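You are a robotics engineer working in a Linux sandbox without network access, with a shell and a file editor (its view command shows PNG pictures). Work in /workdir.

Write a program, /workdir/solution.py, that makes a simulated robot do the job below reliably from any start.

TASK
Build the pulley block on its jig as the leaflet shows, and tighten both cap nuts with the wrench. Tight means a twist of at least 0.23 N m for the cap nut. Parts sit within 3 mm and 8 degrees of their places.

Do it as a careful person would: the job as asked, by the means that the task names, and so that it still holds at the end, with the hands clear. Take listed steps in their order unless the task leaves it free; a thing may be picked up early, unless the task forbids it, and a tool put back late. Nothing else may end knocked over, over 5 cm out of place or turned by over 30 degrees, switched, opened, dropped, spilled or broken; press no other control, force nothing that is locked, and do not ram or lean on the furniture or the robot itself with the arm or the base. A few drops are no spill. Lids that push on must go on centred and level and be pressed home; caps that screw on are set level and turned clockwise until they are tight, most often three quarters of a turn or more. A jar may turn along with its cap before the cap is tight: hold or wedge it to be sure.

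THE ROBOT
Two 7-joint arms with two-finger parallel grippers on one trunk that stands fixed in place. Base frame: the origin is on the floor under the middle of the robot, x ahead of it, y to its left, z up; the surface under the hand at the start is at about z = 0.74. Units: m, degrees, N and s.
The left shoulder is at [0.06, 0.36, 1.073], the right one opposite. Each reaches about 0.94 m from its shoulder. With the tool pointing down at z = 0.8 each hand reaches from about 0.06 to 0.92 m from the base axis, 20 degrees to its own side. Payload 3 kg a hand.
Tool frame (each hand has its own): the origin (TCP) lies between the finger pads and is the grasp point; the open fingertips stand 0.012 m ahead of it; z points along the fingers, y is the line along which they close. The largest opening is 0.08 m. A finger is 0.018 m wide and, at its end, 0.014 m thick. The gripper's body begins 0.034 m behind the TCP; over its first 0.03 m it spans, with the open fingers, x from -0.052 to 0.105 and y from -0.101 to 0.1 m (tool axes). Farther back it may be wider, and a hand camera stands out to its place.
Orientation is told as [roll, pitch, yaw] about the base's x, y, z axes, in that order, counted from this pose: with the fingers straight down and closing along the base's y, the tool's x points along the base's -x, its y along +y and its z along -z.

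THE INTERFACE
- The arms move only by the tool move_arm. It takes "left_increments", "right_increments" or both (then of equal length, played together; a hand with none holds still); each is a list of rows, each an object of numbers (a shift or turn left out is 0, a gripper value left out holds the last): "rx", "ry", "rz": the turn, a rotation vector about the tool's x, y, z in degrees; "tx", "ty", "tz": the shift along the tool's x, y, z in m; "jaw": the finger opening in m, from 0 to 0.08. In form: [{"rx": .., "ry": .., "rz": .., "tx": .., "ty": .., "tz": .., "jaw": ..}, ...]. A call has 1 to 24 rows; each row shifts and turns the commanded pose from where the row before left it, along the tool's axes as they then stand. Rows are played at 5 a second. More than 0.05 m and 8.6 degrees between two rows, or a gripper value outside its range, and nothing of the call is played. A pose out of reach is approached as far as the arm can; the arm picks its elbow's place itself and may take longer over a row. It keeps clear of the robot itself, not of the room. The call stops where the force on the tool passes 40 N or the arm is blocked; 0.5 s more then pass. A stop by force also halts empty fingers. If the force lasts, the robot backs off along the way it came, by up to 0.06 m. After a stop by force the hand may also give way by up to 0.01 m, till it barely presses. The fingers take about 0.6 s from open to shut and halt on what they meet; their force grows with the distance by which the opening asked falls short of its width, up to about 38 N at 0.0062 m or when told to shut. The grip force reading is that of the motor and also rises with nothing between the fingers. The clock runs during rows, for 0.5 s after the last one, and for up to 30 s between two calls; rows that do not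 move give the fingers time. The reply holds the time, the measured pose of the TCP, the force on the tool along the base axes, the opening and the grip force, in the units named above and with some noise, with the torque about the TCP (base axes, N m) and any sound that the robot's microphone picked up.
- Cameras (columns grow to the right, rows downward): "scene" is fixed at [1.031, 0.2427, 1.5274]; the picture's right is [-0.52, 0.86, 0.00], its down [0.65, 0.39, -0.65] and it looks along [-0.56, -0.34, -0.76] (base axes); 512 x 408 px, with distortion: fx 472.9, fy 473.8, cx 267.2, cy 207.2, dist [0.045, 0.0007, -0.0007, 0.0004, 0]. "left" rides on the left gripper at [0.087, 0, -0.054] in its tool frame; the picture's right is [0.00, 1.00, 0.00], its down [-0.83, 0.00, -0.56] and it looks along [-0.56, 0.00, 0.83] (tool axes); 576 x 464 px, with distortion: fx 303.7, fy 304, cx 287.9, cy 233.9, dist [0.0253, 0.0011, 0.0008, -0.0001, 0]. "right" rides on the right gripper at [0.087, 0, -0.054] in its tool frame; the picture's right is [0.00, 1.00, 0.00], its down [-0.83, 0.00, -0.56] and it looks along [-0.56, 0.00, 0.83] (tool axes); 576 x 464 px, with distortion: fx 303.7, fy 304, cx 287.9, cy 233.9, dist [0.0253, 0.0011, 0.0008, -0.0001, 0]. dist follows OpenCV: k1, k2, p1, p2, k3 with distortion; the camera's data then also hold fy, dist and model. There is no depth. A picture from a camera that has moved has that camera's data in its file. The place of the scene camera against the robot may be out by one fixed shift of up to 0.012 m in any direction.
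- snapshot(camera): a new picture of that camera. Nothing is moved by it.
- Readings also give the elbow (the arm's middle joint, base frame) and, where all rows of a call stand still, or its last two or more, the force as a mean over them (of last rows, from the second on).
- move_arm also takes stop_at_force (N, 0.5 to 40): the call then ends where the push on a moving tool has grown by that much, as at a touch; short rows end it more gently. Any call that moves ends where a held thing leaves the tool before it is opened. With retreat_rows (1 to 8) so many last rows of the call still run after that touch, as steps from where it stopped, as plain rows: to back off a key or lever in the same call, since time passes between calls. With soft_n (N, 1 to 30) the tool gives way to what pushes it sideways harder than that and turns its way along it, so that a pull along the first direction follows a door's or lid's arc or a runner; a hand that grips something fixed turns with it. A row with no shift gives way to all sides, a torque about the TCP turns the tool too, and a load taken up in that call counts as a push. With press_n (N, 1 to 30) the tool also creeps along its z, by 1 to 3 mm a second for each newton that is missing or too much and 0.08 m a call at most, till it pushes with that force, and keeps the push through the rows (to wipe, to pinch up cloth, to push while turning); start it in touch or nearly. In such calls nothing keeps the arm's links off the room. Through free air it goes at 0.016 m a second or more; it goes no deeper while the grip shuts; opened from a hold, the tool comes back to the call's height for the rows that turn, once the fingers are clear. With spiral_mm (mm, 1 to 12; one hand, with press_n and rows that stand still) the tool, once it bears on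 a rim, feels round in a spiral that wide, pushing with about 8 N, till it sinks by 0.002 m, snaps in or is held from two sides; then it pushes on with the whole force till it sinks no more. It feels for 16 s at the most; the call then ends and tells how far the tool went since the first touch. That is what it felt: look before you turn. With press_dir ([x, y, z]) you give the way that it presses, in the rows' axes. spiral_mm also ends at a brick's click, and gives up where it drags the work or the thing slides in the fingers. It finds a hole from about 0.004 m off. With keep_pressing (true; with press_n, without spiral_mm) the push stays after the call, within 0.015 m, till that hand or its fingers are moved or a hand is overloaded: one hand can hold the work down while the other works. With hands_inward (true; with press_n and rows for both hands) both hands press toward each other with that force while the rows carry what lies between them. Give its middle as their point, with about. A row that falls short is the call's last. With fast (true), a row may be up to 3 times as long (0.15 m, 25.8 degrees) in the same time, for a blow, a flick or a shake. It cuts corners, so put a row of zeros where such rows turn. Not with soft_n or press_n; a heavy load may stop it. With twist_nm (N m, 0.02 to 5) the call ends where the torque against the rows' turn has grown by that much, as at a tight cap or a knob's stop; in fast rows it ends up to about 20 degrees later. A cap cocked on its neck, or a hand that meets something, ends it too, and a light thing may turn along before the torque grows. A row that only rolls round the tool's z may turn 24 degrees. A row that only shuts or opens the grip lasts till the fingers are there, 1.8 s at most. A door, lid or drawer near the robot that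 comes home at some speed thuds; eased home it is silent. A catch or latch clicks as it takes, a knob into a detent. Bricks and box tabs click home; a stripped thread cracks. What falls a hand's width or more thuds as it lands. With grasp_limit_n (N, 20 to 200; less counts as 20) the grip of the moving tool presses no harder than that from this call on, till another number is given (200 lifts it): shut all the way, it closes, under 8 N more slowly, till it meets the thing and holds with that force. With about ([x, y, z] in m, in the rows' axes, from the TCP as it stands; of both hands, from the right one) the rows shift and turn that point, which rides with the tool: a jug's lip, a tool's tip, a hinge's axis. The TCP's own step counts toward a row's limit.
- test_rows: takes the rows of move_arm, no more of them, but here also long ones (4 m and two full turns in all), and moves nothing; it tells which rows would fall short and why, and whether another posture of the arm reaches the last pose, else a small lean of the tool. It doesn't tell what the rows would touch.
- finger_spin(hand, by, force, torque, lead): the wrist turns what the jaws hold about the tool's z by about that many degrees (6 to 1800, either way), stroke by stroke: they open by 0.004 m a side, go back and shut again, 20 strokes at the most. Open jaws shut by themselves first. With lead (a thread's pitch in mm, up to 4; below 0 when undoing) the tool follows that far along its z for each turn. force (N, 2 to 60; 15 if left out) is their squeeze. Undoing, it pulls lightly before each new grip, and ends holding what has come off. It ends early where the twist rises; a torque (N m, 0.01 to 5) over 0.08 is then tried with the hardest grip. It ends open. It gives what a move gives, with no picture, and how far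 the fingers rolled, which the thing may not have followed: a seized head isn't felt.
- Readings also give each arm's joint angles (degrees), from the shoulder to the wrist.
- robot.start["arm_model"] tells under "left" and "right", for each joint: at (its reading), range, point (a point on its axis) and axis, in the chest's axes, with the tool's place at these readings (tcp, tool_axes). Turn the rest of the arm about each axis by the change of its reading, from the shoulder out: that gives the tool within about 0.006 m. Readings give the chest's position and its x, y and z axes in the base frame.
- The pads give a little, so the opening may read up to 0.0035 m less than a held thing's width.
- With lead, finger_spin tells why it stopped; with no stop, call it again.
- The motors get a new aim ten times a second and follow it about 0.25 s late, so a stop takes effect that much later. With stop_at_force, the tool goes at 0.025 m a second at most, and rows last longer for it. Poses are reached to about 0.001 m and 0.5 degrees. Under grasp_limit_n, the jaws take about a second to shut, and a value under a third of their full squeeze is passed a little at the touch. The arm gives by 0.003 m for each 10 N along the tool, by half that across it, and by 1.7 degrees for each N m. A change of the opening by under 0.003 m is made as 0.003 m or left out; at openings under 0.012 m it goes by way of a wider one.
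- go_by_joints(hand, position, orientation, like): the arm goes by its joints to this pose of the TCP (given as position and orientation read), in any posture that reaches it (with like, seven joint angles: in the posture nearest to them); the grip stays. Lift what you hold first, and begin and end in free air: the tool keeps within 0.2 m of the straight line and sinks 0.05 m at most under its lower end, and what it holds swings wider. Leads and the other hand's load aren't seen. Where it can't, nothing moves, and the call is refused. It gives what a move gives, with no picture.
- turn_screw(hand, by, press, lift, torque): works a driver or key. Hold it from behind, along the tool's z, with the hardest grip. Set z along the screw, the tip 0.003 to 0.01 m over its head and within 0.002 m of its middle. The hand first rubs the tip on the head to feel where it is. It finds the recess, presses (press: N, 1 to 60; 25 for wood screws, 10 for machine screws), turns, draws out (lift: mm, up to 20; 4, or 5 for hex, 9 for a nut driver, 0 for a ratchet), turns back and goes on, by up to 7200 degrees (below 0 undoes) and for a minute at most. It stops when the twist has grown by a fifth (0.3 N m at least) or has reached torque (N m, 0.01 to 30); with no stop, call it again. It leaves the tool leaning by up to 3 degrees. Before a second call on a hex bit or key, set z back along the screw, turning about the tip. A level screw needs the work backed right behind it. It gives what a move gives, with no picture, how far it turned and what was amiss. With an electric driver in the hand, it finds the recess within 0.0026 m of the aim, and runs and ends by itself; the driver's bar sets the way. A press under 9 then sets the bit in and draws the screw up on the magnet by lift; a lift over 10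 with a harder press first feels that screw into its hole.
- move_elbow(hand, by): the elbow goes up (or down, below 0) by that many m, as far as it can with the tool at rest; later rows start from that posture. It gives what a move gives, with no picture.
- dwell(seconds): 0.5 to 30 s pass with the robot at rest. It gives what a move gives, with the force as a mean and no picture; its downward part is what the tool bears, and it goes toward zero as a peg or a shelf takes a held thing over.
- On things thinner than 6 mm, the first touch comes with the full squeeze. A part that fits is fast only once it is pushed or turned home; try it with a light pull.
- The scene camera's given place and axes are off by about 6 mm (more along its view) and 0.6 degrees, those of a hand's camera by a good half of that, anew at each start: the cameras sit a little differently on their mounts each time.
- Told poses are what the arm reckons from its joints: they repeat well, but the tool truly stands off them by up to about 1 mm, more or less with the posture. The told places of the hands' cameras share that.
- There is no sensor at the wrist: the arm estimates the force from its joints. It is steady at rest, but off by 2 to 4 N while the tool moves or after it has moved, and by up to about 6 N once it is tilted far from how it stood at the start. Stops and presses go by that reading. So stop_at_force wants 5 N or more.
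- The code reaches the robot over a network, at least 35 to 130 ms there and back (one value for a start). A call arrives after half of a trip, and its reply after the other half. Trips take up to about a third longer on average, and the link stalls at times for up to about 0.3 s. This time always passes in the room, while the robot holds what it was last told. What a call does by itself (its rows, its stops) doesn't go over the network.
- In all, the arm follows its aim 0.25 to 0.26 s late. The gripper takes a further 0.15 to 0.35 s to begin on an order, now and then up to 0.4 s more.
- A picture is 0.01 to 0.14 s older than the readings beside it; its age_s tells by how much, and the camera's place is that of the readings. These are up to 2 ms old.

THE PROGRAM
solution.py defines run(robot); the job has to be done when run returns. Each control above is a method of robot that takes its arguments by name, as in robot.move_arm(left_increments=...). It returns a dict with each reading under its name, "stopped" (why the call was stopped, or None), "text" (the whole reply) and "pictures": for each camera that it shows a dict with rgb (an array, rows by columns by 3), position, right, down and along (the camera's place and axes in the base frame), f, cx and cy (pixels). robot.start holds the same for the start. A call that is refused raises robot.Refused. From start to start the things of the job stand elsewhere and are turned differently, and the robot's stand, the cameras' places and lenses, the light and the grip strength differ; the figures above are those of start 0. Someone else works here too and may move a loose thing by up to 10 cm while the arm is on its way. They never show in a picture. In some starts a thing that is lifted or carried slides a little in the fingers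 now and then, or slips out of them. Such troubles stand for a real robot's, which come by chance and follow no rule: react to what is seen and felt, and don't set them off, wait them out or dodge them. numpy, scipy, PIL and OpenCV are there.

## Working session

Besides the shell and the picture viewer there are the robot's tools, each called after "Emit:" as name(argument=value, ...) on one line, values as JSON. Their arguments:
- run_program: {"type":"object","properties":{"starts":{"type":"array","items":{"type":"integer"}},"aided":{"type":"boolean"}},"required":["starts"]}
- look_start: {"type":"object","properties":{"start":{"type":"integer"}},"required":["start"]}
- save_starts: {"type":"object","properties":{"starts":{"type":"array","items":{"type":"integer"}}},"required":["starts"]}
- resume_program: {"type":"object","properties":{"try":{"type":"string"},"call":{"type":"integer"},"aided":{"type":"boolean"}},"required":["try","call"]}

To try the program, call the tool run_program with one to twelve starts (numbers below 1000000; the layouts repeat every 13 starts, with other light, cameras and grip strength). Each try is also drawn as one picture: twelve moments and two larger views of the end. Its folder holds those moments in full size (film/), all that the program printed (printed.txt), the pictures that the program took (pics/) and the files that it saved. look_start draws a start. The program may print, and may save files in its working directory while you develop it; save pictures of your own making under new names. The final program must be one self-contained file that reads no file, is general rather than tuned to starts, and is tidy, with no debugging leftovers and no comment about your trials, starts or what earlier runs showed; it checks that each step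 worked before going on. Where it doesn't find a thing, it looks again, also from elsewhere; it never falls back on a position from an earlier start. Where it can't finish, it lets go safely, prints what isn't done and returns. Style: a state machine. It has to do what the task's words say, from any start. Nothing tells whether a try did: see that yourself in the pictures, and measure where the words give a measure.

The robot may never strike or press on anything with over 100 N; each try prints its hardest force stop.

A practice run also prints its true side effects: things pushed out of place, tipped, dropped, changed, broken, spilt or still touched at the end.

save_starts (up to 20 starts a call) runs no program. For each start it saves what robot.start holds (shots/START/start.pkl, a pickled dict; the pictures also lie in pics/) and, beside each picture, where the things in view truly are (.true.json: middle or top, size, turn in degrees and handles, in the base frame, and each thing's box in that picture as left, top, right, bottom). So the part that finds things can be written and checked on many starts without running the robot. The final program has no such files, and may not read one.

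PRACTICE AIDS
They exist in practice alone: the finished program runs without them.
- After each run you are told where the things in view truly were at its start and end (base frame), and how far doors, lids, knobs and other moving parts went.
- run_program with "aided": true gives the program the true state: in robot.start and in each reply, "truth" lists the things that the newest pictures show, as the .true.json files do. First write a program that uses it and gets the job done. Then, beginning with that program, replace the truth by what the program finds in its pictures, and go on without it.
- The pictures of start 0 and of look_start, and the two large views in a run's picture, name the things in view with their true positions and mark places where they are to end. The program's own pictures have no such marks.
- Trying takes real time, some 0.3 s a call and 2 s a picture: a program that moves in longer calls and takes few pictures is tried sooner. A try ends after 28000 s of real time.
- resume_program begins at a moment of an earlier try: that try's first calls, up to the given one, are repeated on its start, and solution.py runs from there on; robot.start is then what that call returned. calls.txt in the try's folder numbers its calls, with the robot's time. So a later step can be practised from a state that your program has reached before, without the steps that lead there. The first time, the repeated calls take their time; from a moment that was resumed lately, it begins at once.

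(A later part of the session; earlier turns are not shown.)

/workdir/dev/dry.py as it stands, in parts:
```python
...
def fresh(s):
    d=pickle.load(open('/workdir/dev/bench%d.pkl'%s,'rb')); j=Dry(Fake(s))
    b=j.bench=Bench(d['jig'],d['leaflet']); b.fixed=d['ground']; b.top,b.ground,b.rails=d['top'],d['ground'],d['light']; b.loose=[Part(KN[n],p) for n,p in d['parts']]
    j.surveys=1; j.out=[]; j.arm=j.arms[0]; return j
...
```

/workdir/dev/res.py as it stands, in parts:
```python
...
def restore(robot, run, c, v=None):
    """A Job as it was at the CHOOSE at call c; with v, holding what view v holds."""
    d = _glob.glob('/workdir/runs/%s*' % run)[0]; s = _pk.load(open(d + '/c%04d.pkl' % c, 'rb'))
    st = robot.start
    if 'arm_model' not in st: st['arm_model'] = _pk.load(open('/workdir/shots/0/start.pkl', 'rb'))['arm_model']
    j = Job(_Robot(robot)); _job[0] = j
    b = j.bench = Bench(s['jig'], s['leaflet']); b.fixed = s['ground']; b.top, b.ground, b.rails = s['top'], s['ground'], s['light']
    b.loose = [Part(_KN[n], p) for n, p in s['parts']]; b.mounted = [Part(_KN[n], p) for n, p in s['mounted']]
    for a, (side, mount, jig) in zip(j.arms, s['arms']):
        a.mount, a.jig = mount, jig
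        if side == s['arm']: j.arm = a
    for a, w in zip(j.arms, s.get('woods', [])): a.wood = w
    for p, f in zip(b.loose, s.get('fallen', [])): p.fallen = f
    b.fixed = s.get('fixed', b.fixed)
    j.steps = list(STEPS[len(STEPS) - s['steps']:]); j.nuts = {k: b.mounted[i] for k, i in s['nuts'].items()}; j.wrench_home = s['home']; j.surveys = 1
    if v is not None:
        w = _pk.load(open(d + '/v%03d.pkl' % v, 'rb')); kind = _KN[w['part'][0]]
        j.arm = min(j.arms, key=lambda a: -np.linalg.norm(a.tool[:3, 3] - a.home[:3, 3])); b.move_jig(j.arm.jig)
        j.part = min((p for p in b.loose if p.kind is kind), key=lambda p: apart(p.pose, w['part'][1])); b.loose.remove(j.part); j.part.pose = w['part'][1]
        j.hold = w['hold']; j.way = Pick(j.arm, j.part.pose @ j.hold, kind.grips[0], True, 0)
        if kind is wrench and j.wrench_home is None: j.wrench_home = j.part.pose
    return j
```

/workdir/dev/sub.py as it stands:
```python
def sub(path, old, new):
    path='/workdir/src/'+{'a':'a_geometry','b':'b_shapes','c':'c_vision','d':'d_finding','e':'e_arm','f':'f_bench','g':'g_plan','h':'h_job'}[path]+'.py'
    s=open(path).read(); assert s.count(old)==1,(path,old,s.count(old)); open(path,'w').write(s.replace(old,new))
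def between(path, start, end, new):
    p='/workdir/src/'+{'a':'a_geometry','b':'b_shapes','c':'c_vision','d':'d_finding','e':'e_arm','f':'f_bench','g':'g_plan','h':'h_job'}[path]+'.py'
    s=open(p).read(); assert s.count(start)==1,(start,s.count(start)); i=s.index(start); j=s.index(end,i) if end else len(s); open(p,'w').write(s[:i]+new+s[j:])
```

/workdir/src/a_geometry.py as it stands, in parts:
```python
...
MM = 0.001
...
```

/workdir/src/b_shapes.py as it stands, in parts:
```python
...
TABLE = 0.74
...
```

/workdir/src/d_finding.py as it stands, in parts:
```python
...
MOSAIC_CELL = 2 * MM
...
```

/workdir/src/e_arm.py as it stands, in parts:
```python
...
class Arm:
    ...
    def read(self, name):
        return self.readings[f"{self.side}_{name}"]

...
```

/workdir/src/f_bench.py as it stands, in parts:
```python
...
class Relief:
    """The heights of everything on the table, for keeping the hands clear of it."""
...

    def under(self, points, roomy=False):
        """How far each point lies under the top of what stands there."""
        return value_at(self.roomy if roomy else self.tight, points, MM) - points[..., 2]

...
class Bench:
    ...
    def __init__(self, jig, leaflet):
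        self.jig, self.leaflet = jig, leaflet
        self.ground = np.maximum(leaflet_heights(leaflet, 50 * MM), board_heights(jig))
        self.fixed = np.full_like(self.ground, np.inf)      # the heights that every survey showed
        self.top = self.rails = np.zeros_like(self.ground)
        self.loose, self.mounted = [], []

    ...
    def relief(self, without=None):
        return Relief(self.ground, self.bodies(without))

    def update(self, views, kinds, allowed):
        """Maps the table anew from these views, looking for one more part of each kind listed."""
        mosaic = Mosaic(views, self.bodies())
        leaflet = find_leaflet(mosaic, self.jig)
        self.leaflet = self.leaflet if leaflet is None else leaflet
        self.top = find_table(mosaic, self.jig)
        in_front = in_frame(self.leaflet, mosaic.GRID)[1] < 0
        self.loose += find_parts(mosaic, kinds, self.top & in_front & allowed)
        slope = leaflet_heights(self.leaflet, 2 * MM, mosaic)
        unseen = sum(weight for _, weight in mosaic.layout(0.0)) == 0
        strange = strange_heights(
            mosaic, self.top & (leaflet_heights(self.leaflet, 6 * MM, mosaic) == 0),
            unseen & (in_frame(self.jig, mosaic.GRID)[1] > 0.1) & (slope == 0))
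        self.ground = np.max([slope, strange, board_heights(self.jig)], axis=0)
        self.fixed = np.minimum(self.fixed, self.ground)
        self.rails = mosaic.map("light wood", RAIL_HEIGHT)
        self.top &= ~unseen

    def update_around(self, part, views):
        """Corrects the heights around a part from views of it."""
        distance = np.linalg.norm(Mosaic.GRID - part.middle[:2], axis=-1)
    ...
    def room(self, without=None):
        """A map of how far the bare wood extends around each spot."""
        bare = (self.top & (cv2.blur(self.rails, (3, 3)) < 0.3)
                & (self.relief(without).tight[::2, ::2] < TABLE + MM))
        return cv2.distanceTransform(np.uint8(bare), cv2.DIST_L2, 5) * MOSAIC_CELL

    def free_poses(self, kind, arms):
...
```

```bash
cd /workdir && cat > /tmp/e.py <<'E'
exec(open('/workdir/dev/sub.py').read())
sub('f','self.top = self.rails = np.zeros_like(self.ground)','self.top = self.rails = self.bare = np.zeros(self.ground.shape, bool)')
sub('f','''        self.top &= ~unseen
''','''        self.top &= ~unseen
        hiding_rails = Relief(0 * slope, [part.body for part in self.loose if part.kind.rises])
        self.bare = self.top & (cv2.blur(self.rails, (3, 3)) < 0.3) & hiding_rails.is_free()
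''')
sub('f','''        bare = (self.top & (cv2.blur(self.rails, (3, 3)) < 0.3)
                & (self.relief(without).tight[::2, ::2] < TABLE + MM))
        return cv2.distanceTransform(np.uint8(bare), cv2.DIST_L2, 5) * MOSAIC_CELL
''','''        free = self.bare & self.relief(without).is_free()
        return cv2.distanceTransform(np.uint8(free), cv2.DIST_L2, 5) * MOSAIC_CELL
''')
sub('f','''    def under(self, points, roomy=False):
''','''    def is_free(self):
        """A map, in the cells of a mosaic, of where nothing stands."""
        return self.tight[::2, ::2] < TABLE + MM

    def under(self, points, roomy=False):
''')
E
python /tmp/e.py
sed -i "s/b.loose=\[Part(KN\[n\],p) for n,p in d\['parts'\]\]/b.bare=b.top\&(cv2.blur(b.rails,(3,3))<0.3); &/" dev/dry.py
sed -i "s/^    b.loose=\[Part/    b.bare=b.top\&(cv2.blur(b.rails,(3,3))<0.3); b.loose=[Part/" dev/st.py
sed -i "s/^    b.loose = \[Part/    b.bare=b.top\&(cv2.blur(b.rails,(3,3))<0.3); b.loose = [Part/" dev/res.py
bash dev/mk.sh; cat src/a_geometry.py src/c_vision.py
```

```text
"""Builds the pulley block on its jig and tightens both cap nuts with the wrench.

The hand cameras are calibrated against the jig, and the table is surveyed with them. Each part is
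found by fitting its shape to the edges in the pictures, measured again in the fingers, lowered
onto its stud and seen to sit there before the next one is taken. The state machine that does
this is the class Job, at the end of the file.
"""

import copy
import itertools
from collections import Counter
from dataclasses import dataclass, replace
from enum import Enum, auto
from functools import cached_property

import cv2
import numpy as np
from scipy import ndimage
from scipy.spatial.transform import Rotation

MM = 0.001
EYE = np.eye(4)
UP = np.array([0.0, 0.0, 1.0])
DOWN = np.diag([-1.0, 1.0, -1.0, 1.0])     # the tool's axes with the fingers straight down
CHANCE = np.random.default_rng(0)


# ---------------------------------------------------------------------------
# Poses (4 x 4 matrices; metres and degrees)
# ---------------------------------------------------------------------------

def pose_of(axes=np.eye(3), origin=(0, 0, 0)):
    pose = np.eye(4)
    pose[:3, :3], pose[:3, 3] = axes, origin
    return pose


def shift(x=0.0, y=0.0, z=0.0):
    return pose_of(origin=(x, y, z))


def turn(x=0.0, y=0.0, z=0.0):
    """The turn by a rotation vector."""
    return pose_of(cv2.Rodrigues(np.radians([x, y, z], dtype=float))[0])


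def inverse(pose):
    return pose_of(pose[:3, :3].T, -pose[:3, :3].T @ pose[:3, 3])


def apply(pose, points):
    """The points moved by a pose, or by each of a stack of poses."""
    if pose.ndim == 2:
        return np.asarray(points) @ pose[:3, :3].T + pose[:3, 3]
    return points @ pose[:, :3, :3].transpose(0, 2, 1) + pose[:, None, :3, 3]


def steps_as_poses(steps):
    """A stack of poses from rows of a shift and a rotation vector."""
    poses = np.tile(EYE, (len(steps), 1, 1))
    poses[:, :3, :3] = Rotation.from_rotvec(steps[:, 3:], degrees=True).as_matrix()
    poses[:, :3, 3] = steps[:, :3]
    return poses


def grid_of(reach, spacing):
    """All steps on a grid that reaches so far to both sides, in each of six ways."""
    axes = [np.arange(-np.ceil(far / gap), np.ceil(far / gap) + 1) * gap
            for far, gap in zip(reach, spacing)]
    return np.stack(np.meshgrid(*axes, indexing="ij"), -1).reshape(-1, len(axes))


def nudged(pose, step):
    """The pose shifted by step[:3] and turned by step[3:], in its own axes."""
    return pose @ shift(*step[:3]) @ turn(*step[3:6])


def step_between(first, second):
    """The step with which nudged() leads from the first pose to the second."""
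    change = inverse(first) @ second
    return np.r_[change[:3, 3], Rotation.from_matrix(change[:3, :3]).as_rotvec(degrees=True)]


def is_near(first, second, within, angle):
    miss = step_between(first, second)
    return np.linalg.norm(miss[:3]) < within and np.linalg.norm(miss[3:]) < angle


def unit(vectors):
    return vectors / (np.linalg.norm(vectors, axis=-1, keepdims=True) + 1e-12)


def wrap(angle, period=360.0):
    return (angle + period / 2) % period - period / 2


def heading(vector):
    return float(np.degrees(np.arctan2(vector[1], vector[0])))


def tilt_of(pose):
    """The angle between the pose's z axis and the vertical."""
    return np.degrees(np.arccos(np.clip(pose[..., 2, 2], -1, 1)))


def apart(first, second):
    """The level distance between two poses."""
    return float(np.linalg.norm(first[:2, 3] - second[:2, 3]))


# ---------------------------------------------------------------------------
# Solids: each tells its edges as seen from a point, and the distance to it
# ---------------------------------------------------------------------------

def arc(radius, start, end, centre=(0, 0), count=24):
    angles = np.radians(np.linspace(start, end, count))
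    return np.c_[np.cos(angles), np.sin(angles)] * radius + centre


def circle(diameter, centre=(0, 0), count=40):
    return arc(diameter / 2, 0, 360, centre, count + 1)[:-1]


def rectangle(x0, x1, y0, y1):
    return np.array([[x0, y0], [x1, y0], [x1, y1], [x0, y1]], float)


def stadium(length, width):
    reach = (length - width) / 2
    return np.vstack([arc(width / 2, -90, 90, (reach, 0)), arc(width / 2, 90, 270, (-reach, 0))])


def along_line(corners, spacing):
    """Evenly spread points on a polyline, and its direction at each."""
    sides = np.diff(corners, axis=0)
    ends = np.cumsum(np.linalg.norm(sides, axis=1))
    count = max(int(ends[-1] / spacing), 1)
    at = (np.arange(count) + 0.5) * ends[-1] / count
    index = np.searchsorted(ends, at)
    ways = unit(sides[index])
    return corners[index + 1] - ways * (ends[index] - at)[:, None], ways


class Prism:
    """An outline (anticlockwise, in mm) with holes, drawn out from low to high."""

    def __init__(self, outline, low, high, holes=(), shows="top bottom sides", spacing=2.0):
        self.loops = [np.asarray(loop, float) * MM for loop in (outline, *holes)]
        self.low, self.high = low * MM, high * MM
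        self.shows, self.spacing = shows, spacing * MM

    @cached_property
    def rims(self):
        points, ways = [np.zeros((0, 3))], [np.zeros((0, 3))]
        for name, z in (("top", self.high), ("bottom", self.low)):
            for loop in self.loops if name in self.shows else ():
                flat, way = along_line(np.vstack([loop, loop[:1]]), self.spacing)
                points.append(np.c_[flat, np.full(len(flat), z)])
                ways.append(np.c_[way, np.zeros(len(flat))])
        return np.vstack(points), np.vstack(ways)

    def edges(self, eye):
        points, ways = self.rims
        if "sides" not in self.shows:
            return points, ways
        loop = self.loops[0]
        sides = unit(np.roll(loop, -1, 0) - loop)
        facing = np.sum(sides[:, ::-1] * [1, -1] * (eye[:2] - loop), axis=1) > 0
        sharp = np.sum(sides * np.roll(sides, 1, 0), axis=1) < 0.7
        feet = loop[(facing != np.roll(facing, 1)) | (sharp & facing)]
        heights = along_line(np.array([[self.low], [self.high]]), self.spacing)[0]
        upright = np.c_[np.repeat(feet, len(heights), 0), np.tile(heights, (len(feet), 1))]
        return np.vstack([points, upright]), np.vstack([ways, np.tile(UP, (len(upright), 1))])

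    @cached_property
    def field(self):
        """The signed distance to the outline on a grid: corner, cell and values."""
        corner = self.loops[0].min(0) - 0.02
        extent = self.loops[0].max(0) + 0.02 - corner
        cell = max(0.2 * MM, extent.max() / 700)
        mask = np.zeros((extent[::-1] / cell).astype(int) + 1, np.uint8)
        cv2.fillPoly(mask, [np.round((loop - corner) / cell * 16).astype(np.int32)
                            for loop in self.loops], 1, shift=4)
        outside, inside = (cv2.distanceTransform(m, cv2.DIST_L2, 5) for m in (1 - mask, mask))
        return corner, cell, (outside - inside + mask) * cell

    def distance(self, points):
        corner, cell, values = self.field
        at = (points[..., :2] - corner) / cell
        index = np.clip(np.rint(at), 0, np.array(values.shape[::-1]) - 1).astype(int)
        level = values[index[..., 1], index[..., 0]]
        level = level + np.maximum(np.linalg.norm(at - index, axis=-1) - 1, 0) * cell
        upright = np.maximum(self.low - points[..., 2], points[..., 2] - self.high)
        return np.where((level > 0) & (upright > 0), np.hypot(level, upright),
                        np.maximum(level, upright))

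    def hull(self, spacing):
        """Points spread over the outer walls."""
        loop = self.loops[0]
        flat = along_line(np.vstack([loop, loop[:1]]), spacing)[0]
        if len(loop) < 10:
            flat = np.vstack([flat, loop])
        heights = np.linspace(self.low, self.high, int((self.high - self.low) / spacing) + 2)
        return np.vstack([np.c_[flat, np.full(len(flat), z)] for z in heights])


class Tube:
    """A round bar bent along a level line (mm)."""

    def __init__(self, line, height, diameter):
        self.line = np.c_[line, np.full(len(line), height)] * MM
        self.radius = diameter / 2 * MM
        self.points, self.ways = along_line(self.line, 2 * MM)

    def edges(self, eye):
        out = unit(np.cross(self.ways, self.points - eye)) * self.radius
        return np.vstack([self.points + out, self.points - out]), np.vstack([self.ways] * 2)

    def distance(self, points):
        squares = (np.sum(points ** 2, -1)[..., None] - 2 * points @ self.points.T
                   + np.sum(self.points ** 2, -1))
        return np.sqrt(np.maximum(squares.min(-1), 0)) - self.radius

    def hull(self, spacing):
        points, ways = along_line(self.line, spacing)
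        out = np.cross(ways, UP)
        return np.vstack([points + way * self.radius for way in (out, -out, UP, -UP)])


class Lines:
    """Edges that show on a surface (polylines, mm); they have no bulk."""

    def __init__(self, *lines, spacing=1.0):
        parts = [along_line(np.asarray(line, float) * MM, spacing * MM) for line in lines]
        self.points, self.ways = map(np.vstack, zip(*parts))

    def edges(self, eye):
        return self.points, self.ways

    def distance(self, points):
        return np.full(points.shape[:-1], np.inf)

    def hull(self, spacing):
        return self.points[:1]


class Placed:
    """A solid at a pose of its own."""

    def __init__(self, solid, pose):
        self.solid, self.pose, self.back = solid, pose, inverse(pose)

    def edges(self, eye):
        points, ways = self.solid.edges(apply(self.back, eye))
        return apply(self.pose, points), ways @ self.pose[:3, :3].T

    def distance(self, points):
        return self.solid.distance(apply(self.back, points))

    def hull(self, spacing):
        return apply(self.pose, self.solid.hull(spacing))


class Shape:
    """Several solids in one frame."""

    def __init__(self, *solids):
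        self.solids = solids

    def edges(self, eye):
        return tuple(map(np.vstack, zip(*(solid.edges(eye) for solid in self.solids))))

    @cached_property
    def corners(self):
        """For each solid, points that span it."""
        return [solid.hull(4 * MM) for solid in self.solids]

    @cached_property
    def hull(self):
        return np.vstack(self.corners)

    @cached_property
    def bounds(self):
        return self.hull.min(0), self.hull.max(0)

    def filling(self, count):
        """Some points inside it."""
        points = CHANCE.uniform(*self.bounds, (100 * count, 3))
        return points[self.distance(points) < 0][:count]

    def distance(self, points, within=0.05):
        """Signed distances; those beyond `within` are only lower bounds."""
        low, high = self.bounds
        gaps = np.max(np.maximum(low - points, points - high), axis=-1)
        near = gaps < within
        if near.any():
            gaps[near] = np.min([solid.distance(points[near]) for solid in self.solids], axis=0)
        return gaps


# ---------------------------------------------------------------------------
# Pictures, and fitting shapes to their edges
# ---------------------------------------------------------------------------

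SIGHT_STEPS = 0.7 * MM * 1.22 ** np.arange(27)


class View:
    """A picture and the pose of its camera."""

    def __init__(self, picture, camera, tool=None, opening=None, wood=None):
        self.rgb = np.asarray(picture["rgb"], np.float32)
        self.smooth = cv2.GaussianBlur(self.rgb, (0, 0), 0.8)
        self.size = np.array(self.rgb.shape[1::-1])
        self.focal = np.array([picture["f"], picture.get("fy", picture["f"])], float)
        self.centre = np.array([picture["cx"], picture["cy"]], float)
        self.lens = np.array(picture.get("dist", np.zeros(5)), float)
        self.camera, self.tool, self.opening = camera, tool, opening
        self.wood = wood    # the hue of the table in this camera, if it is known

    def pixels(self, points):
        """Where points that are given in the camera's frame show."""
        flat = np.clip(points[..., :2] / np.maximum(points[..., 2:], 1e-3), -3, 3)
        x, y = flat[..., 0], flat[..., 1]
        k1, k2, p1, p2, k3 = self.lens
        r2 = x * x + y * y
        gain = 1 + r2 * (k1 + r2 * (k2 + r2 * k3))
        bent = np.stack([x * gain + 2 * p1 * x * y + p2 * (r2 + 2 * x * x),
                         y * gain + 2 * p2 * x * y + p1 * (r2 + 2 * y * y)], -1)
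        return bent * self.focal + self.centre

    def project(self, points):
        return self.pixels(apply(inverse(self.camera), points))

    def on_level(self, pixels, height):
        """The points at this height that show at these pixels."""
        flat = (np.asarray(pixels, float) - self.centre) / self.focal
        rays = np.concatenate([flat, np.ones_like(flat[..., :1])], -1)
        for _ in range(4):
            rays[..., :2] += flat - (self.pixels(rays) - self.centre) / self.focal
        rays = rays @ self.camera[:3, :3].T
        eye = self.camera[:3, 3]
        return eye + rays * ((height - eye[2]) / np.minimum(rays[..., 2:], -1e-3))

    def inside(self, pixels, border=3):
        return np.all((pixels > border) & (pixels < self.size - 1 - border), axis=-1)

    def fingers(self):
        return [] if self.tool is None else fingers_at(self.tool, self.opening)

    @cached_property
    def contrast(self):
        """For each pixel, how the colour changes: the terms xx, xy, yy."""
        dx, dy = (cv2.Sobel(self.smooth, -1, *order) / 8 for order in ((1, 0), (0, 1)))
        return np.dstack([np.sum(a * b, -1) for a, b in ((dx, dx), (dx, dy), (dy, dy))])

    @cached_property
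    def grain(self):
        """The change of colour per pixel that noise and wood grain make."""
        return float(np.sqrt(np.median(self.contrast[..., 0] + self.contrast[..., 2]))) + 0.3

    @property
    def tones(self):
        """For each pixel its hue (red and blue against green) and its lightness."""
        logs = np.log(self.smooth + 10)
        return np.dstack([logs[..., 0] - logs[..., 1], logs[..., 2] - logs[..., 1], logs.mean(-1)])

    @cached_property
    def colours(self):
        """For each class of colour, how surely each pixel is of it; the wood is the reference."""
        tones, hue = self.tones, wood_hue([self]) if self.wood is None else self.wood
        unlike = np.linalg.norm(tones[..., :2] - hue, axis=-1)
        woody = unlike <= max(0.14, unlike.min())
        red, blue, light = np.moveaxis(tones - np.median(tones[woody], axis=0), -1, 0)
        wood = ramp(np.hypot(red, blue), 0.24, 0.12)
        plain = cv2.erode(np.float32(wood > 0.1), np.ones((3, 3)))
        near, far = (light - cv2.GaussianBlur(light * plain, (0, 0), blur)
                     / (cv2.GaussianBlur(plain, (0, 0), blur) + 0.01) for blur in (7, 20))
        grey = ramp(blue - red, 0.13, 0.3) * ramp(blue - red, 1.1, 0.8)
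        return {"wood": wood * ramp(far, -0.85, -0.55),
                "light wood": plain * ramp(near, 0.05, 0.2),
                "grey": grey,
                "pale": grey * ramp(far, -0.45, -0.2),
                "dark": ramp(blue - red, 0.05, 0.2) * ramp(far, -0.1, -0.4),
                "yellow": ramp(-blue, 0.1, 0.3) * ramp(red, 0.6, 0.45),
                "red": ramp(red, 0.35, 0.55)}

    def silhouette(self, bodies, grow=2):
        """A mask of where these bodies (shape, pose) show."""
        mask = np.zeros(self.rgb.shape[:2], np.uint8)
        for shape, pose in bodies:
            for corners in shape.corners:
                outline = cv2.convexHull(self.project(apply(pose, corners)).astype(np.int32))
                cv2.fillConvexPoly(mask, outline, 1)
        return cv2.dilate(mask, np.ones((2 * grow + 1,) * 2, np.uint8)) > 0


def wood_hue(views):
    """The hue of the table, from wide views: most of what is warmer than grey is its wood."""
    tones = np.vstack([view.tones[::4, ::4].reshape(-1, 3) for view in views])
    hues = tones[tones[:, 2] >= np.percentile(tones[:, 2], 25), :2]
    warmth = hues[:, 0] - hues[:, 1]
    return np.median(hues[warmth >= min(np.percentile(warmth, 3) + 0.23, warmth.max())], axis=0)


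def ramp(values, zero, one):
    return np.clip((values - zero) / (one - zero), 0, 1).astype(np.float32)


def sample(image, pixels):
    count = pixels.size // 2
    rows = np.resize(pixels.astype(np.float32), (count // 1000 + 1, 1000, 2))
    values = cv2.remap(image, rows, None, cv2.INTER_LINEAR, borderMode=cv2.BORDER_REPLICATE)
    return values.reshape(-1, *image.shape[2:])[:count].reshape(pixels.shape[:-1] + image.shape[2:])


def hidden(points, eye, bodies, depth=0.3 * MM):
    """Which points have one of the bodies (shape, pose) between them and the eye."""
    sight = points[:, None] + unit(eye - points)[:, None] * SIGHT_STEPS[:, None]
    covered = np.zeros(len(points), bool)
    for shape, pose in bodies:
        covered |= (shape.distance(apply(inverse(pose), sight), 2 * MM) < -depth).any(1)
    return covered


def visible_edges(view, shape, pose, screens=()):
    """Edge points in sight (shape's frame), their pixels and their normals in the picture."""
    eye = view.camera[:3, 3]
    points, ways = shape.edges(apply(inverse(pose), eye))
    placed = apply(pose, points)
    pixels = view.project(placed)
    runs = view.project(apply(pose, points + ways * MM)) - pixels
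    keep = view.inside(pixels) & (np.linalg.norm(runs, axis=1) > 0.1)
    keep[keep] = ~hidden(placed[keep], eye, [(shape, pose)])
    keep[keep] = ~hidden(placed[keep], eye, screens, depth=0.0)
    return points[keep], pixels[keep], unit(runs[keep, ::-1] * [1, -1])


def scan(view, shape, poses, screens=()):
    """How well the shape's edges lie on the picture's, at each of some similar poses."""
    points, _, normals = visible_edges(view, shape, poses[len(poses) // 2], screens)
    if len(points) < 8:
        return np.zeros(len(poses))
    skip = len(points) // 120 + 1
    points, (x, y) = np.float32(points[::skip]), np.float32(normals[::skip].T)
    scores = []
    for some in np.array_split(np.float32(inverse(view.camera) @ poses), len(poses) // 3000 + 1):
        xx, xy, yy = np.moveaxis(sample(view.contrast, view.pixels(apply(some, points))), -1, 0)
        across = np.maximum(xx * x * x + 2 * xy * x * y + yy * y * y, 0)
        excess = np.maximum(np.sqrt(across) - np.sqrt(np.maximum(xx + yy - across, 0)), 0)
        scores.append(np.mean(excess / (excess + 2 * view.grain), axis=1))
    return np.concatenate(scores)


def nearest_edges(view, pixels, normals, span):
    """For each pixel: how far along its normal the picture has an edge, and how clear that is."""
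    steps = np.arange(-span - 1.5, span + 1.6, 0.5)
    lines = pixels[:, None] + normals[:, None] * steps[:, None]
    beside = normals[:, None, ::-1] * [1.2, -1.2]
    colours = sum(sample(view.smooth, lines + k * beside) for k in (-1, 0, 1)) / 3
    change = np.linalg.norm(colours[:, 2:] - colours[:, :-2], axis=-1)
    before, middle, after = change[:, :-2], change[:, 1:-1], change[:, 2:]
    clear = middle ** 2 / (middle ** 2 + (3 * view.grain) ** 2)
    merit = np.sqrt(middle) * clear * np.exp(-0.5 * (steps[2:-2] / (0.6 * span)) ** 2)
    merit *= (middle >= before) & (middle >= after)
    best = np.arange(len(pixels)), merit.argmax(1)
    bend = np.maximum(2 * middle[best] - before[best] - after[best], 1e-6)
    offsets = steps[2:-2][best[1]] + np.clip(0.25 * (after[best] - before[best]) / bend, -0.5, 0.5)
    return offsets, clear[best] * (merit[best] > 0)


def fit(arrange, spread, spans=(6, 4, 3, 2, 2)):
    """Finds the parameters with which shapes lie on the edges of pictures.

    arrange(parameters) lists (view, camera, shape, pose, screens); spread tells how far each
    parameter may be from zero. Returns the parameters and the share of edges that were found.
    """
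    spread = np.asarray(spread, float)
    free = np.flatnonzero(spread)
    values, share = np.zeros(len(spread)), 0.0
    for span in spans:
        found = []
        for view, camera, shape, pose, screens in arrange(values):
            view.camera = camera
            points, pixels, normals = visible_edges(view, shape, pose, screens)
            offsets, clear = (nearest_edges(view, pixels, normals, span) if len(points)
                              else np.zeros((2, 0)))
            found.append((points, normals, np.sum(pixels * normals, 1) + offsets, clear))
        clear = np.concatenate([entry[3] for entry in found])
        if len(clear) < 8:
            return values, 0.0

        def misses(trial):
            return np.concatenate([
                np.sum(view.pixels(apply(inverse(camera) @ pose, points)) * normals, 1) - aims
                for (view, camera, _, pose, _), (points, normals, aims, _)
                in zip(arrange(trial), found)])

        miss = misses(values)
        slopes = np.stack([(misses(values + 0.01 * row) - miss) / 0.01
                           for row in np.diag(spread)[free]], 1)
        step = np.zeros(len(free))
        for width in (span, span / 2, span / 3, span / 3):
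            weights = clear / (1 + ((miss + slopes @ step) / width) ** 2) ** 2
            step = -np.linalg.solve(slopes.T * weights @ slopes + np.eye(len(free)),
                                    slopes.T @ (weights * miss) + values[free] / spread[free])
        values[free] += step * spread[free]
        share = float(np.mean(clear * np.exp(-0.5 * (miss + slopes @ step) ** 2)))
    return values, share


def locate(views, shape, pose, search, spread, axes=np.eye(3), screens=(), liking=0.0, pivot=None):
    """Finds a shape near a pose: first on a grid that reaches as far as `search`, then finely.

    Both `search` and `spread` are a shift and a turn in these axes, about the pivot or else the
    shape's middle; `liking` favours the given pose. Returns the pose and the share of edges found.
    """
    middle = np.mean(shape.bounds, axis=0)
    frame = pose_of(axes, apply(pose, middle) if pivot is None else pivot)
    rest = inverse(frame) @ pose
    screens = [[*view.fingers(), *screens] for view in views]
    if np.any(search):
        gap = 2 * min(np.linalg.norm(view.camera[:3, 3] - frame[:3, 3]) / view.focal[0]
                      for view in views)
        angle = min(np.degrees(1.3 * gap / np.linalg.norm(shape.hull - middle, axis=1).max()), 6)
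        steps = grid_of(search, [gap] * 3 + [angle] * 3)
        poses = frame @ steps_as_poses(steps)
        scores = sum(scan(view, shape, poses @ rest, cover) for view, cover in zip(views, screens))
        scores = scores * (1 - liking * np.linalg.norm(steps / np.add(search, 1e-9), axis=1))
        frame = poses[np.argmax(scores)]
    step, share = fit(lambda step: [(view, view.camera, shape, nudged(frame, step) @ rest, cover)
                                    for view, cover in zip(views, screens)], spread, (4, 3, 2, 2))
    return nudged(frame, step) @ rest, share
```

```bash
cd /workdir && sed -n '1,/^def find_fallen/p' src/d_finding.py; sed -n '/^def find_through_ring/,$p' src/d_finding.py | head -40
```

```text
# ---------------------------------------------------------------------------
# Finding things on the table
# ---------------------------------------------------------------------------

AREA = np.array([[0.1, -0.7], [1.25, 0.6]])     # the corners of the region that is mapped
MOSAIC_CELL = 2 * MM
SMALL = 25 * MM         # a small part extends less than this from its middle


def round_kernel(across):
    return cv2.getStructuringElement(cv2.MORPH_ELLIPSE, (across, across))


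def value_at(grid, points, cell=MOSAIC_CELL):
    """What a map holds under these points."""
    cells = ((points[..., :2] - AREA[0].astype(np.float32)) / cell + 0.5).astype(np.int32)
    return grid[np.clip(cells[..., 1], 0, grid.shape[0] - 1),
                np.clip(cells[..., 0], 0, grid.shape[1] - 1)]


def in_frame(frame, grid):
    """The x and y of a level grid's cells in another frame."""
    x, y = np.moveaxis((grid - frame[:2, 3]) @ frame[:2, :2], -1, 0)
    return x, y


class Mosaic:
    """Several views laid over each other, as a map of the table."""

    GRID = np.float32(np.dstack(np.meshgrid(*(np.arange(*ends, MOSAIC_CELL) for ends in AREA.T))))

    def __init__(self, views, screens=()):
        self.views, self.screens, self.layouts = views, [], {}
        self.clear = [np.float32(~view.silhouette(view.fingers())) for view in views]
        self.cover(screens)

    def cover(self, bodies):
        """Leaves out what these bodies hide."""
        self.screens += bodies
        for view, clear in zip(self.views, self.clear):
            clear[view.silhouette(bodies)] = 0

    def layout(self, level):
        """For each view, where it shows the cells at this level, and how much it counts."""
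        if level not in self.layouts:
            points = np.dstack([self.GRID, np.full_like(self.GRID[..., 0], TABLE + level)])
            self.layouts[level] = []
            for view in self.views:
                seen = apply(inverse(view.camera).astype(np.float32), points)
                pixels = view.pixels(seen).astype(np.float32)
                self.layouts[level].append((pixels, view.inside(pixels) / np.sum(seen ** 2, -1) ** 2))
        return self.layouts[level]

    def map(self, colour, level, unseen=0.0):
        total, weights = 1e-3 * unseen, 1e-3
        for view, clear, (pixels, weight) in zip(self.views, self.clear, self.layout(level)):
            weight = weight * sample(clear, pixels)
            total, weights = total + weight * sample(view.colours[colour], pixels), weights + weight
        return total / weights

    def bare(self, places, level):
        """For places at a level: whether any view sees past them to the wood."""
        points = np.concatenate([places, np.full_like(places[..., :1], TABLE + level)], -1)
        past = False
        for view, clear in zip(self.views, self.clear):
            pixels = view.project(points)
            wood = cv2.erode(view.colours["wood"] * clear, np.ones((3, 3)))
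            past = past | (view.inside(pixels) & (sample(wood, pixels) > 0.7))
        return past

    def matches(self, shape, rest, colour, level, yaws, allowed=1.0, least=0.3, most=6, alone=False):
        """The likeliest poses (and their scores) of a shape of one colour that rests so.

        The shape has to stand out from what is around it; if it is alone, that is wood.
        """
        inner = self.map(colour, level)
        maps = inner, 1 - self.map("wood", level, unseen=1.0) if alone else inner
        stencils = footprint(shape, rest)
        half = len(stencils[0]) // 2
        best, best_yaw = np.zeros((2, *inner.shape))
        for yaw in yaws:
            turning = cv2.getRotationMatrix2D((half, half), -float(yaw), 1)
            inside, around = (cv2.filter2D(layer, -1, cv2.warpAffine(stencil, turning, stencil.shape))
                              for layer, stencil in zip(maps, stencils))
            score = (inside - around) * allowed
            best_yaw[score > best] = yaw
            best = np.maximum(best, score)
        found = []
        while len(found) < most and best.max() > least:
            cell = np.unravel_index(best.argmax(), best.shape)
            pose = shift(*self.GRID[cell], TABLE) @ turn(z=best_yaw[cell]) @ rest
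            found.append((pose, float(best[cell])))
            cv2.circle(best, (int(cell[1]), int(cell[0])), max(int(half * 0.8), 7), 0, -1)
        return found

    def views_of(self, shape, pose, count=3):
        """The nearest views that show most of a shape."""
        points = apply(pose, shape.hull[::len(shape.hull) // 40 + 1])
        merits = []
        for view, clear in zip(self.views, self.clear):
            pixels = view.project(points)
            shown = np.mean(view.inside(pixels) * sample(clear, pixels))
            merits.append(shown ** 3 / np.linalg.norm(view.camera[:3, 3] - points.mean(0)))
        order = np.argsort(merits)[::-1][:count]
        return [self.views[k] for k in order if merits[k] >= 0.4 * merits[order[0]]]


def footprint(shape, rest):
    """Two stencils: what a resting shape covers, and a band around that."""
    points = apply(rest, shape.hull)
    half = int(np.linalg.norm(points[:, :2], axis=1).max() / MOSAIC_CELL) + 6
    x, y = np.meshgrid(*[np.arange(-half, half + 1) * MOSAIC_CELL] * 2)
    gaps = np.min([shape.distance(apply(inverse(rest), np.dstack([x, y, np.full_like(x, z)])))
                   for z in np.linspace(points[:, 2].min(), points[:, 2].max(), 9)[1:-1]], axis=0)
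    return [np.float32(mask / mask.sum()) for mask in (gaps < 0, (gaps > 3 * MM) & (gaps < 9 * MM))]


def level_search(reach, angle):
    return [reach, reach, 0, 0, 0, angle]


def about_middle(shape, pose, yaw):
    """The pose turned about the vertical through the shape's middle."""
    middle = apply(pose, np.mean(shape.bounds, axis=0))
    return shift(*middle) @ turn(z=yaw) @ shift(*-middle) @ pose


def labels_in_front(views, jig):
    """The jig's pose, or the one half a turn from it: whichever puts the labels where they show."""
    spots = np.array([[side * x, y, 8.5] for side in (-1, 1) for x in range(16, 57, 4)
                      for y in (-41, -38, -35)]) * MM

    def whiteness(pose):
        return sum(sample(view.colours["pale"] * view.smooth[..., 2] ** 2,
                          view.project(apply(pose, spots))).mean() for view in views)

    return max((jig, jig @ turn(z=180)), key=whiteness)


def find_jig(views):
    """The jig's pose, roughly: a yellow plate with a base, labels and studs. Or None."""
    found = []
    for view in views:
        for seed, _ in Mosaic([view]).matches(PLATE, EYE, "yellow", 24 * MM, range(0, 180, 8),
                                              least=0.2, most=3):
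            pose, share = locate([view], JIG, seed, level_search(9 * MM, 8), level_search(3 * MM, 3))
            found.append((labels_in_front([view], pose), share))
    pose, share = max(found, key=lambda entry: entry[1], default=(None, 0))
    return pose if share > 0.58 else None


def find_leaflet(mosaic, jig):
    """The pose of the leaflet, a pale sheet whose foot runs behind the jig. Or None."""
    x, y = in_frame(jig, mosaic.GRID)
    behind = (np.hypot(x, y) < 0.27) & (y > 0.03)
    yaws = heading(jig[:, 0]) + np.arange(-40, 41, 2)
    for seed, _ in mosaic.matches(LEAFLET_FOOT, EYE, "grey", 6 * MM, yaws, behind, 0.15, most=1):
        return locate(mosaic.views, LEAFLET, seed, [0, 8 * MM, 0, 0, 0, 1.5], level_search(4 * MM, 1),
                      seed[:3, :3], mosaic.screens)[0]
    return None


def calibrate(views, jig):
    """Finds how the camera sits on the hand, and the jig, from views of the jig and the fingers.

    Returns the mount, the jig's pose and the share of the edges that were found.
    """
    marks = [finger_marks(view.opening) for view in views]
    shifts = steps_as_poses(grid_of([7 * MM, 7 * MM, 15 * MM, 0, 0, 0], [0.8 * MM] * 2 + [MM] * 4))
    scores = 0
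    for view, mark in zip(views, marks):
        view.camera = view.tool @ CAMERA_MOUNT
        scores = scores + scan(view, mark, view.camera @ shifts @ inverse(CAMERA_MOUNT))
    mount = CAMERA_MOUNT @ inverse(shifts[np.argmax(scores)])
    for view in views:
        view.camera = view.tool @ mount
    jig = locate(views[:2], JIG, jig, level_search(40 * MM, 4), level_search(3 * MM, 3))[0]
    jig = labels_in_front(views, jig)

    def arrange(values):
        cameras = [view.tool @ nudged(mount, values[:6]) for view in views]
        return ([(view, camera, JIG, nudged(jig, values[6:12]), view.fingers())
                 for view, camera in zip(views, cameras)]
                + [(view, camera, mark, view.tool @ shift(*values[12:]), ())
                   for view, camera, mark in zip(views, cameras, marks)])

    values, share = fit(arrange, [2 * MM] * 3 + [0.5] * 3 + level_search(2 * MM, 2) + [0.5 * MM] * 3)
    return nudged(mount, values[:6]), nudged(jig, values[6:12]), share


def find_table(mosaic, jig):
    """A mask of the table top: it ends where the wood ends, in front of the jig and to its sides."""
    x, y = in_frame(jig, mosaic.GRID)
    wood = mosaic.map("wood", 0.0, unseen=-1.0)

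    def up_to_edge(along, band):
        counted = band & (wood > -0.01) & (along > 0)
        bins = np.rint(along[counted] / (4 * MM)).astype(int)
        shares = np.r_[np.bincount(bins, wood[counted]) / (np.bincount(bins) + 1e-6), np.zeros(45)]
        ahead = np.lib.stride_tricks.sliding_window_view(shares[30:], 14).max(1)
        return along < (28 + np.argmax(ahead < 0.55)) * 4 * MM

    front = up_to_edge(-y, abs(x) < 0.3)
    return front & up_to_edge(x, front & (y < 0.05)) & up_to_edge(-x, front & (y < 0.05))


def refine(views, kind, pose, screens, reach, angle):
    """Fits a part that rests near this pose. Returns its pose and the share of its edges found."""
    turns = 0 if kind.period == 0 and tilt_of(pose) < 45 else 1
    pose, share = locate(views, kind.shape, pose, level_search(reach, angle * turns),
                         [3 * MM, 3 * MM, *kind.play, 4 * turns],
                         turn(z=heading(pose[:, 0]))[:3, :3], screens)
    return shift(z=max(TABLE - apply(pose, kind.shape.hull)[:, 2].min(), 0)) @ pose, share


def colouring(views, kind, pose, screens):
    """How much of a part's outline its colour fills, and how much wood is around it, at best."""
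    shares = [(0.0, 0.0)]
    for view in views:
        free = ~view.silhouette([*screens, *view.fingers()])
        inner, near, far = (view.silhouette([(kind.shape, pose)], grow) for grow in (0, 3, 7))
        if (inner & free).any() and (far & ~near & free).any():
            shares.append((view.colours[kind.colour][inner & free].mean(),
                           view.colours["wood"][far & ~near & free].mean()))
    return np.max(shares, axis=0)


def best_fit(views, kind, pose, screens, reach):
    """Like refine(), for a part of which only the outline is known so far."""
    yaws = range(0, 360, 30) if kind is nut else (0, 180) if kind is wrench else (0,)
    starts = [shift(z=rise) @ about_middle(kind.shape, pose, yaw)
              for yaw in yaws for rise in (0, *kind.rises)]
    angle = 15 if kind.reach < SMALL else 5
    return max((refine(views, kind, start, screens, reach, angle) for start in starts),
               key=lambda entry: entry[1])


def sightings(mosaic, kind, allowed, count, least):
    """The parts of a kind that the mosaic shows, the clearest first.

    At least this share of the edges has to show, and more where there isn't wood all around.
    """
    found = []
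    for rest in kind.centred_rests:
        yaws = np.arange(0, 360 if kind.period == 360 else 180,
                         min(np.degrees(6 * MM / kind.reach), 30)) if kind.shows_yaw(rest) else [0]
        for seed, score in mosaic.matches(kind.shape, rest, kind.colour, kind.level, yaws, allowed, 0.22,
                                          count + (3 if kind.reach < SMALL else 1), alone=True):
            views = mosaic.views_of(kind.shape, seed)
            pose, share = best_fit(views, kind, seed, mosaic.screens, 9 * MM)
            fill, wood = colouring(views, kind, pose, mosaic.screens)
            part = Part(kind, pose)
            if share > least + max(0.95 - wood, 0) / 2 and fill > 0.3 and value_at(allowed, part.middle):
                found.append((1.5 * share + score / 2 + wood, part))
    return [part for _, part in sorted(found, key=lambda entry: -entry[0])]


def find_parts(mosaic, kinds, allowed):
    """Looks for one part for each of these kinds, and covers in the mosaic those it finds."""
    parts = []
    for kind in filter(kinds.count, KINDS):
        if kind.reach < SMALL:
            bulky = np.uint8(mosaic.map("wood", 8 * MM, unseen=1.0) < 0.5)
            allowed = allowed & (cv2.dilate(cv2.erode(bulky, np.ones((17, 17))), np.ones((21, 21))) == 0)
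        chosen = []
        for part in sightings(mosaic, kind, allowed, kinds.count(kind), kind.far_share):
            if all(np.linalg.norm(part.middle - other.middle) > 0.018 for other in parts + chosen):
                chosen.append(part)
        chosen = chosen[:kinds.count(kind)]
        mosaic.cover([part.body for part in chosen])
        parts += chosen
    return parts


def strange_heights(mosaic, allowed, unknown=False):
    """A map of the heights of what the mosaic shows and has not covered.

    What the views cannot see over, and ground that is unknown, is taken to slope up like a leaflet.
    """
    strange = allowed & (mosaic.map("wood", 0.0, unseen=1.0) < 0.4) & ~mosaic.bare(mosaic.GRID, 0.0)
    strange = cv2.morphologyEx(np.uint8(strange), cv2.MORPH_OPEN, round_kernel(5)) > 0
    heights = np.zeros(strange.shape, np.float32)
    for level in np.arange(6, 61, 6) * MM:
        heights[strange] = level
        strange[strange] = ~mosaic.bare(mosaic.GRID[strange], level)
    inward = cv2.distanceTransform(np.uint8(strange | unknown), cv2.DIST_L2, 5) * MOSAIC_CELL
    return np.maximum(cv2.dilate(heights, round_kernel(3)),
                      np.minimum(LEAFLET_SLOPE * inward, LEAFLET_TOP))


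def leaflet_heights(leaflet, margin, mosaic=None):
    """A map of the leaflet's slope. It goes on to both sides, except where the table is bare."""
    x, y = in_frame(leaflet, Mosaic.GRID)
    heights = (y > -margin) * np.minimum(6 * MM + LEAFLET_SLOPE * (y + margin), LEAFLET_TOP)
    if mosaic is not None:
        columns = np.arange(-0.7, 0.7, MOSAIC_CELL)
        strip = np.dstack(np.meshgrid(columns, np.arange(0, 0.05, MOSAIC_CELL)))
        bare = mosaic.bare(strip @ leaflet[:2, :2].T + leaflet[:2, 3], 0.0).mean(0) > 0.8
        heights *= np.interp(x, columns, ~ndimage.binary_erosion(bare, iterations=2)) > 0
    return heights.astype(np.float32)


def board_heights(jig):
    """A map of the room to leave for the board at the back of the bench, which the leaflet hides."""
    x, y = in_frame(jig, Mosaic.GRID)
    return np.float32((y > 0.31) & (x < 0.08)) * BOARD_TOP


def find_in_hand(view, kind, hold, screens=()):
    """The tool's pose in the frame of the part it holds, and the share of edges found.

    One picture hardly tells how far off a small part is, so it counts as unmoved unless it shows
    in another place.
    """
    shape, expected, axes = kind.shape, view.tool @ inverse(hold), view.tool[:3, :3]
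    search, spread = (([0] * 6, [0.1 * MM, 0.3 * MM, 0.3 * MM, 0.5, 0.5, 1]) if kind.reach < SMALL
                      else ([0, MM, 0, 0, 0, 1.5], [1.5 * MM, 0.3 * MM, MM, 1.5, 1.5, 1]))
    pose, share = locate([view], shape, expected, search, spread, axes, screens, liking=0.05)
    slipped, better = locate([view], shape, expected, [12 * MM, 0, 12 * MM, 0, 18, 0],
                             [2 * MM, 0.3 * MM, 2 * MM, 3, 3, 3], axes, screens, liking=0.05)
    moved = view.project(apply(slipped, shape.hull)) - view.project(apply(pose, shape.hull))
    fills = [colouring([view], kind, guess, ())[0] for guess in (pose, slipped)]
    if better > share + 0.06 and np.linalg.norm(moved, axis=1).mean() > 2.5 and fills[1] > fills[0] - 0.1:
        pose, share = slipped, better
    return inverse(pose) @ view.tool, share


def find_pivoted(view, kind, hold, screens):
    """Like find_in_hand(), for the wrench on a nut: there it can only pivot between the pads."""
    expected = view.tool @ inverse(hold)
    pads = apply(expected, [apply(hold, BITE * UP)[0], 0, 0])
    pose, share = locate([view], kind.shape, expected, [0, 0, 0, 0, 10, 2],
                         [0.5 * MM, 0.3 * MM, 0.1 * MM, 1, 2, 1], view.tool[:3, :3], screens, 0.05, pads)
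    return inverse(pose) @ view.tool, share


def find_on_stud(views, kind, seat, screens):
    """A part that sits on its stud at or above its seat: its pose, and the share of edges found."""
    half = max(TABLE + STUD_TOP - seat[2, 3], 0) / 2
    turns = {0: 0, 60: 30, 180: 0, 360: 12}[kind.period]
    return locate(views, kind.shape, shift(z=half) @ seat, [0, 0, half + 2 * MM, 0, 0, turns],
                  [0.7 * MM, 0.7 * MM, 2 * MM, 1.5, 1.5, 3 * bool(kind.period)], screens=screens)


def find_through_ring(view, pose, wrench_pose):
    """The pose of a nut that sits on its stud at any yaw, from a look through the wrench's ring."""
    return locate([view], NUT, pose, [MM, MM, 0, 0, 0, 30], [MM, MM, 0.2 * MM, 0, 0, 3],
                  screens=[(WRENCH, wrench_pose)], liking=0.1)[0]


# ---------------------------------------------------------------------------
# Finding a part that has fallen, and may lie anyhow
# ---------------------------------------------------------------------------

# The rounds of the search: blur (pixels), poses that are kept, variants of each, their scatter (mm)
ROUNDS = ((5, 3000, 8, 6), (5, 1500, 12, 5), (4, 700, 20, 4), (3, 300, 30, 3), (3, 150, 50, 3),
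          (2, 80, 60, 2), (2, 40, 100, 1.5), (1, 20, 100, 1), (1, 1, 1, 0))


def new_edges(view, known):
    """For each pixel the doubled direction of its edge, except where a known body has an edge."""
    xx, xy, yy = np.moveaxis(view.contrast, -1, 0)
    field = np.dstack([yy - xx, -2 * xy])
    field /= np.linalg.norm(field, axis=-1, keepdims=True) + (4 * view.grain) ** 2
    field[view.silhouette(view.fingers())] = 0
    for body in known:
        _, pixels, normals = visible_edges(view, *body, [other for other in known if other is not body])
        along = normals[:, ::-1] * [3, -3]
        strokes = np.rint(np.stack([pixels - along, pixels + along], 1)).astype(np.int32)
        cv2.polylines(field, strokes, False, (0, 0), 3)
    return field


class Likeness:
    """Tells for many poses at once how much the views look as if a part lay there."""

    SIDES = unit(CHANCE.normal(size=(300, 3)))

    def __init__(self, views, kind, known, relief):
        self.views, self.kind, self.relief = views, kind, relief
        self.fields = [new_edges(view, known) for view in views]
        self.outlines = np.float32([self.outline(kind.centre + 0.2 * side) for side in self.SIDES])
        self.inner = np.float32(kind.shape.filling(24))

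    def outline(self, eye, count=48):
        """Edge points that show from there, and for each a second one along its edge."""
        points, ways = self.kind.shape.edges(eye)
        shown = np.flatnonzero(~hidden(points, eye, [(self.kind.shape, EYE)]))
        shown = shown[np.arange(count) * len(shown) // count]
        return points[shown], points[shown] + ways[shown] * MM

    def rate(self, poses, blur):
        edges = colour = 0
        for view, field in zip(self.views, self.fields):
            seen = np.float32(inverse(view.camera) @ poses)
            inner = apply(seen, self.inner)
            sides = np.argmin(np.einsum("nji,nj->ni", seen[:, :3, :3], inner.mean(1)) @ self.SIDES.T, 1)
            first, second = (view.pixels(apply(seen, self.outlines[sides, k])) for k in (0, 1))
            x, y = np.moveaxis(unit(second - first), -1, 0)
            a, b = np.moveaxis(sample(cv2.GaussianBlur(field, (0, 0), blur), first), -1, 0)
            edges += np.mean((a * (x * x - y * y) + 2 * b * x * y) * view.inside(first), 1)
            pixels = view.pixels(inner)
            colour += np.mean(sample(view.colours[self.kind.colour], pixels) * view.inside(pixels), 1)
        depths = self.relief.under(apply(np.float32(poses), self.inner))
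        lies_on_top = np.mean(ramp(depths, 4 * MM, MM), 1) * ramp(depths.max(1), -14 * MM, -6 * MM)
        return edges * colour * lies_on_top / len(self.views) ** 2


def find_fallen(views, kind, place, scatter, known, relief):
def find_through_ring(view, pose, wrench_pose):
    """The pose of a nut that sits on its stud at any yaw, from a look through the wrench's ring."""
    return locate([view], NUT, pose, [MM, MM, 0, 0, 0, 30], [MM, MM, 0.2 * MM, 0, 0, 3],
                  screens=[(WRENCH, wrench_pose)], liking=0.1)[0]


# ---------------------------------------------------------------------------
# Finding a part that has fallen, and may lie anyhow
# ---------------------------------------------------------------------------

# The rounds of the search: blur (pixels), poses that are kept, variants of each, their scatter (mm)
ROUNDS = ((5, 3000, 8, 6), (5, 1500, 12, 5), (4, 700, 20, 4), (3, 300, 30, 3), (3, 150, 50, 3),
          (2, 80, 60, 2), (2, 40, 100, 1.5), (1, 20, 100, 1), (1, 1, 1, 0))


def new_edges(view, known):
    """For each pixel the doubled direction of its edge, except where a known body has an edge."""
    xx, xy, yy = np.moveaxis(view.contrast, -1, 0)
    field = np.dstack([yy - xx, -2 * xy])
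    field /= np.linalg.norm(field, axis=-1, keepdims=True) + (4 * view.grain) ** 2
    field[view.silhouette(view.fingers())] = 0
    for body in known:
        _, pixels, normals = visible_edges(view, *body, [other for other in known if other is not body])
        along = normals[:, ::-1] * [3, -3]
        strokes = np.rint(np.stack([pixels - along, pixels + along], 1)).astype(np.int32)
        cv2.polylines(field, strokes, False, (0, 0), 3)
    return field


class Likeness:
    """Tells for many poses at once how much the views look as if a part lay there."""

    SIDES = unit(CHANCE.normal(size=(300, 3)))

    def __init__(self, views, kind, known, relief):
        self.views, self.kind, self.relief = views, kind, relief
        self.fields = [new_edges(view, known) for view in views]
        self.outlines = np.float32([self.outline(kind.centre + 0.2 * side) for side in self.SIDES])
        self.inner = np.float32(kind.shape.filling(24))
```

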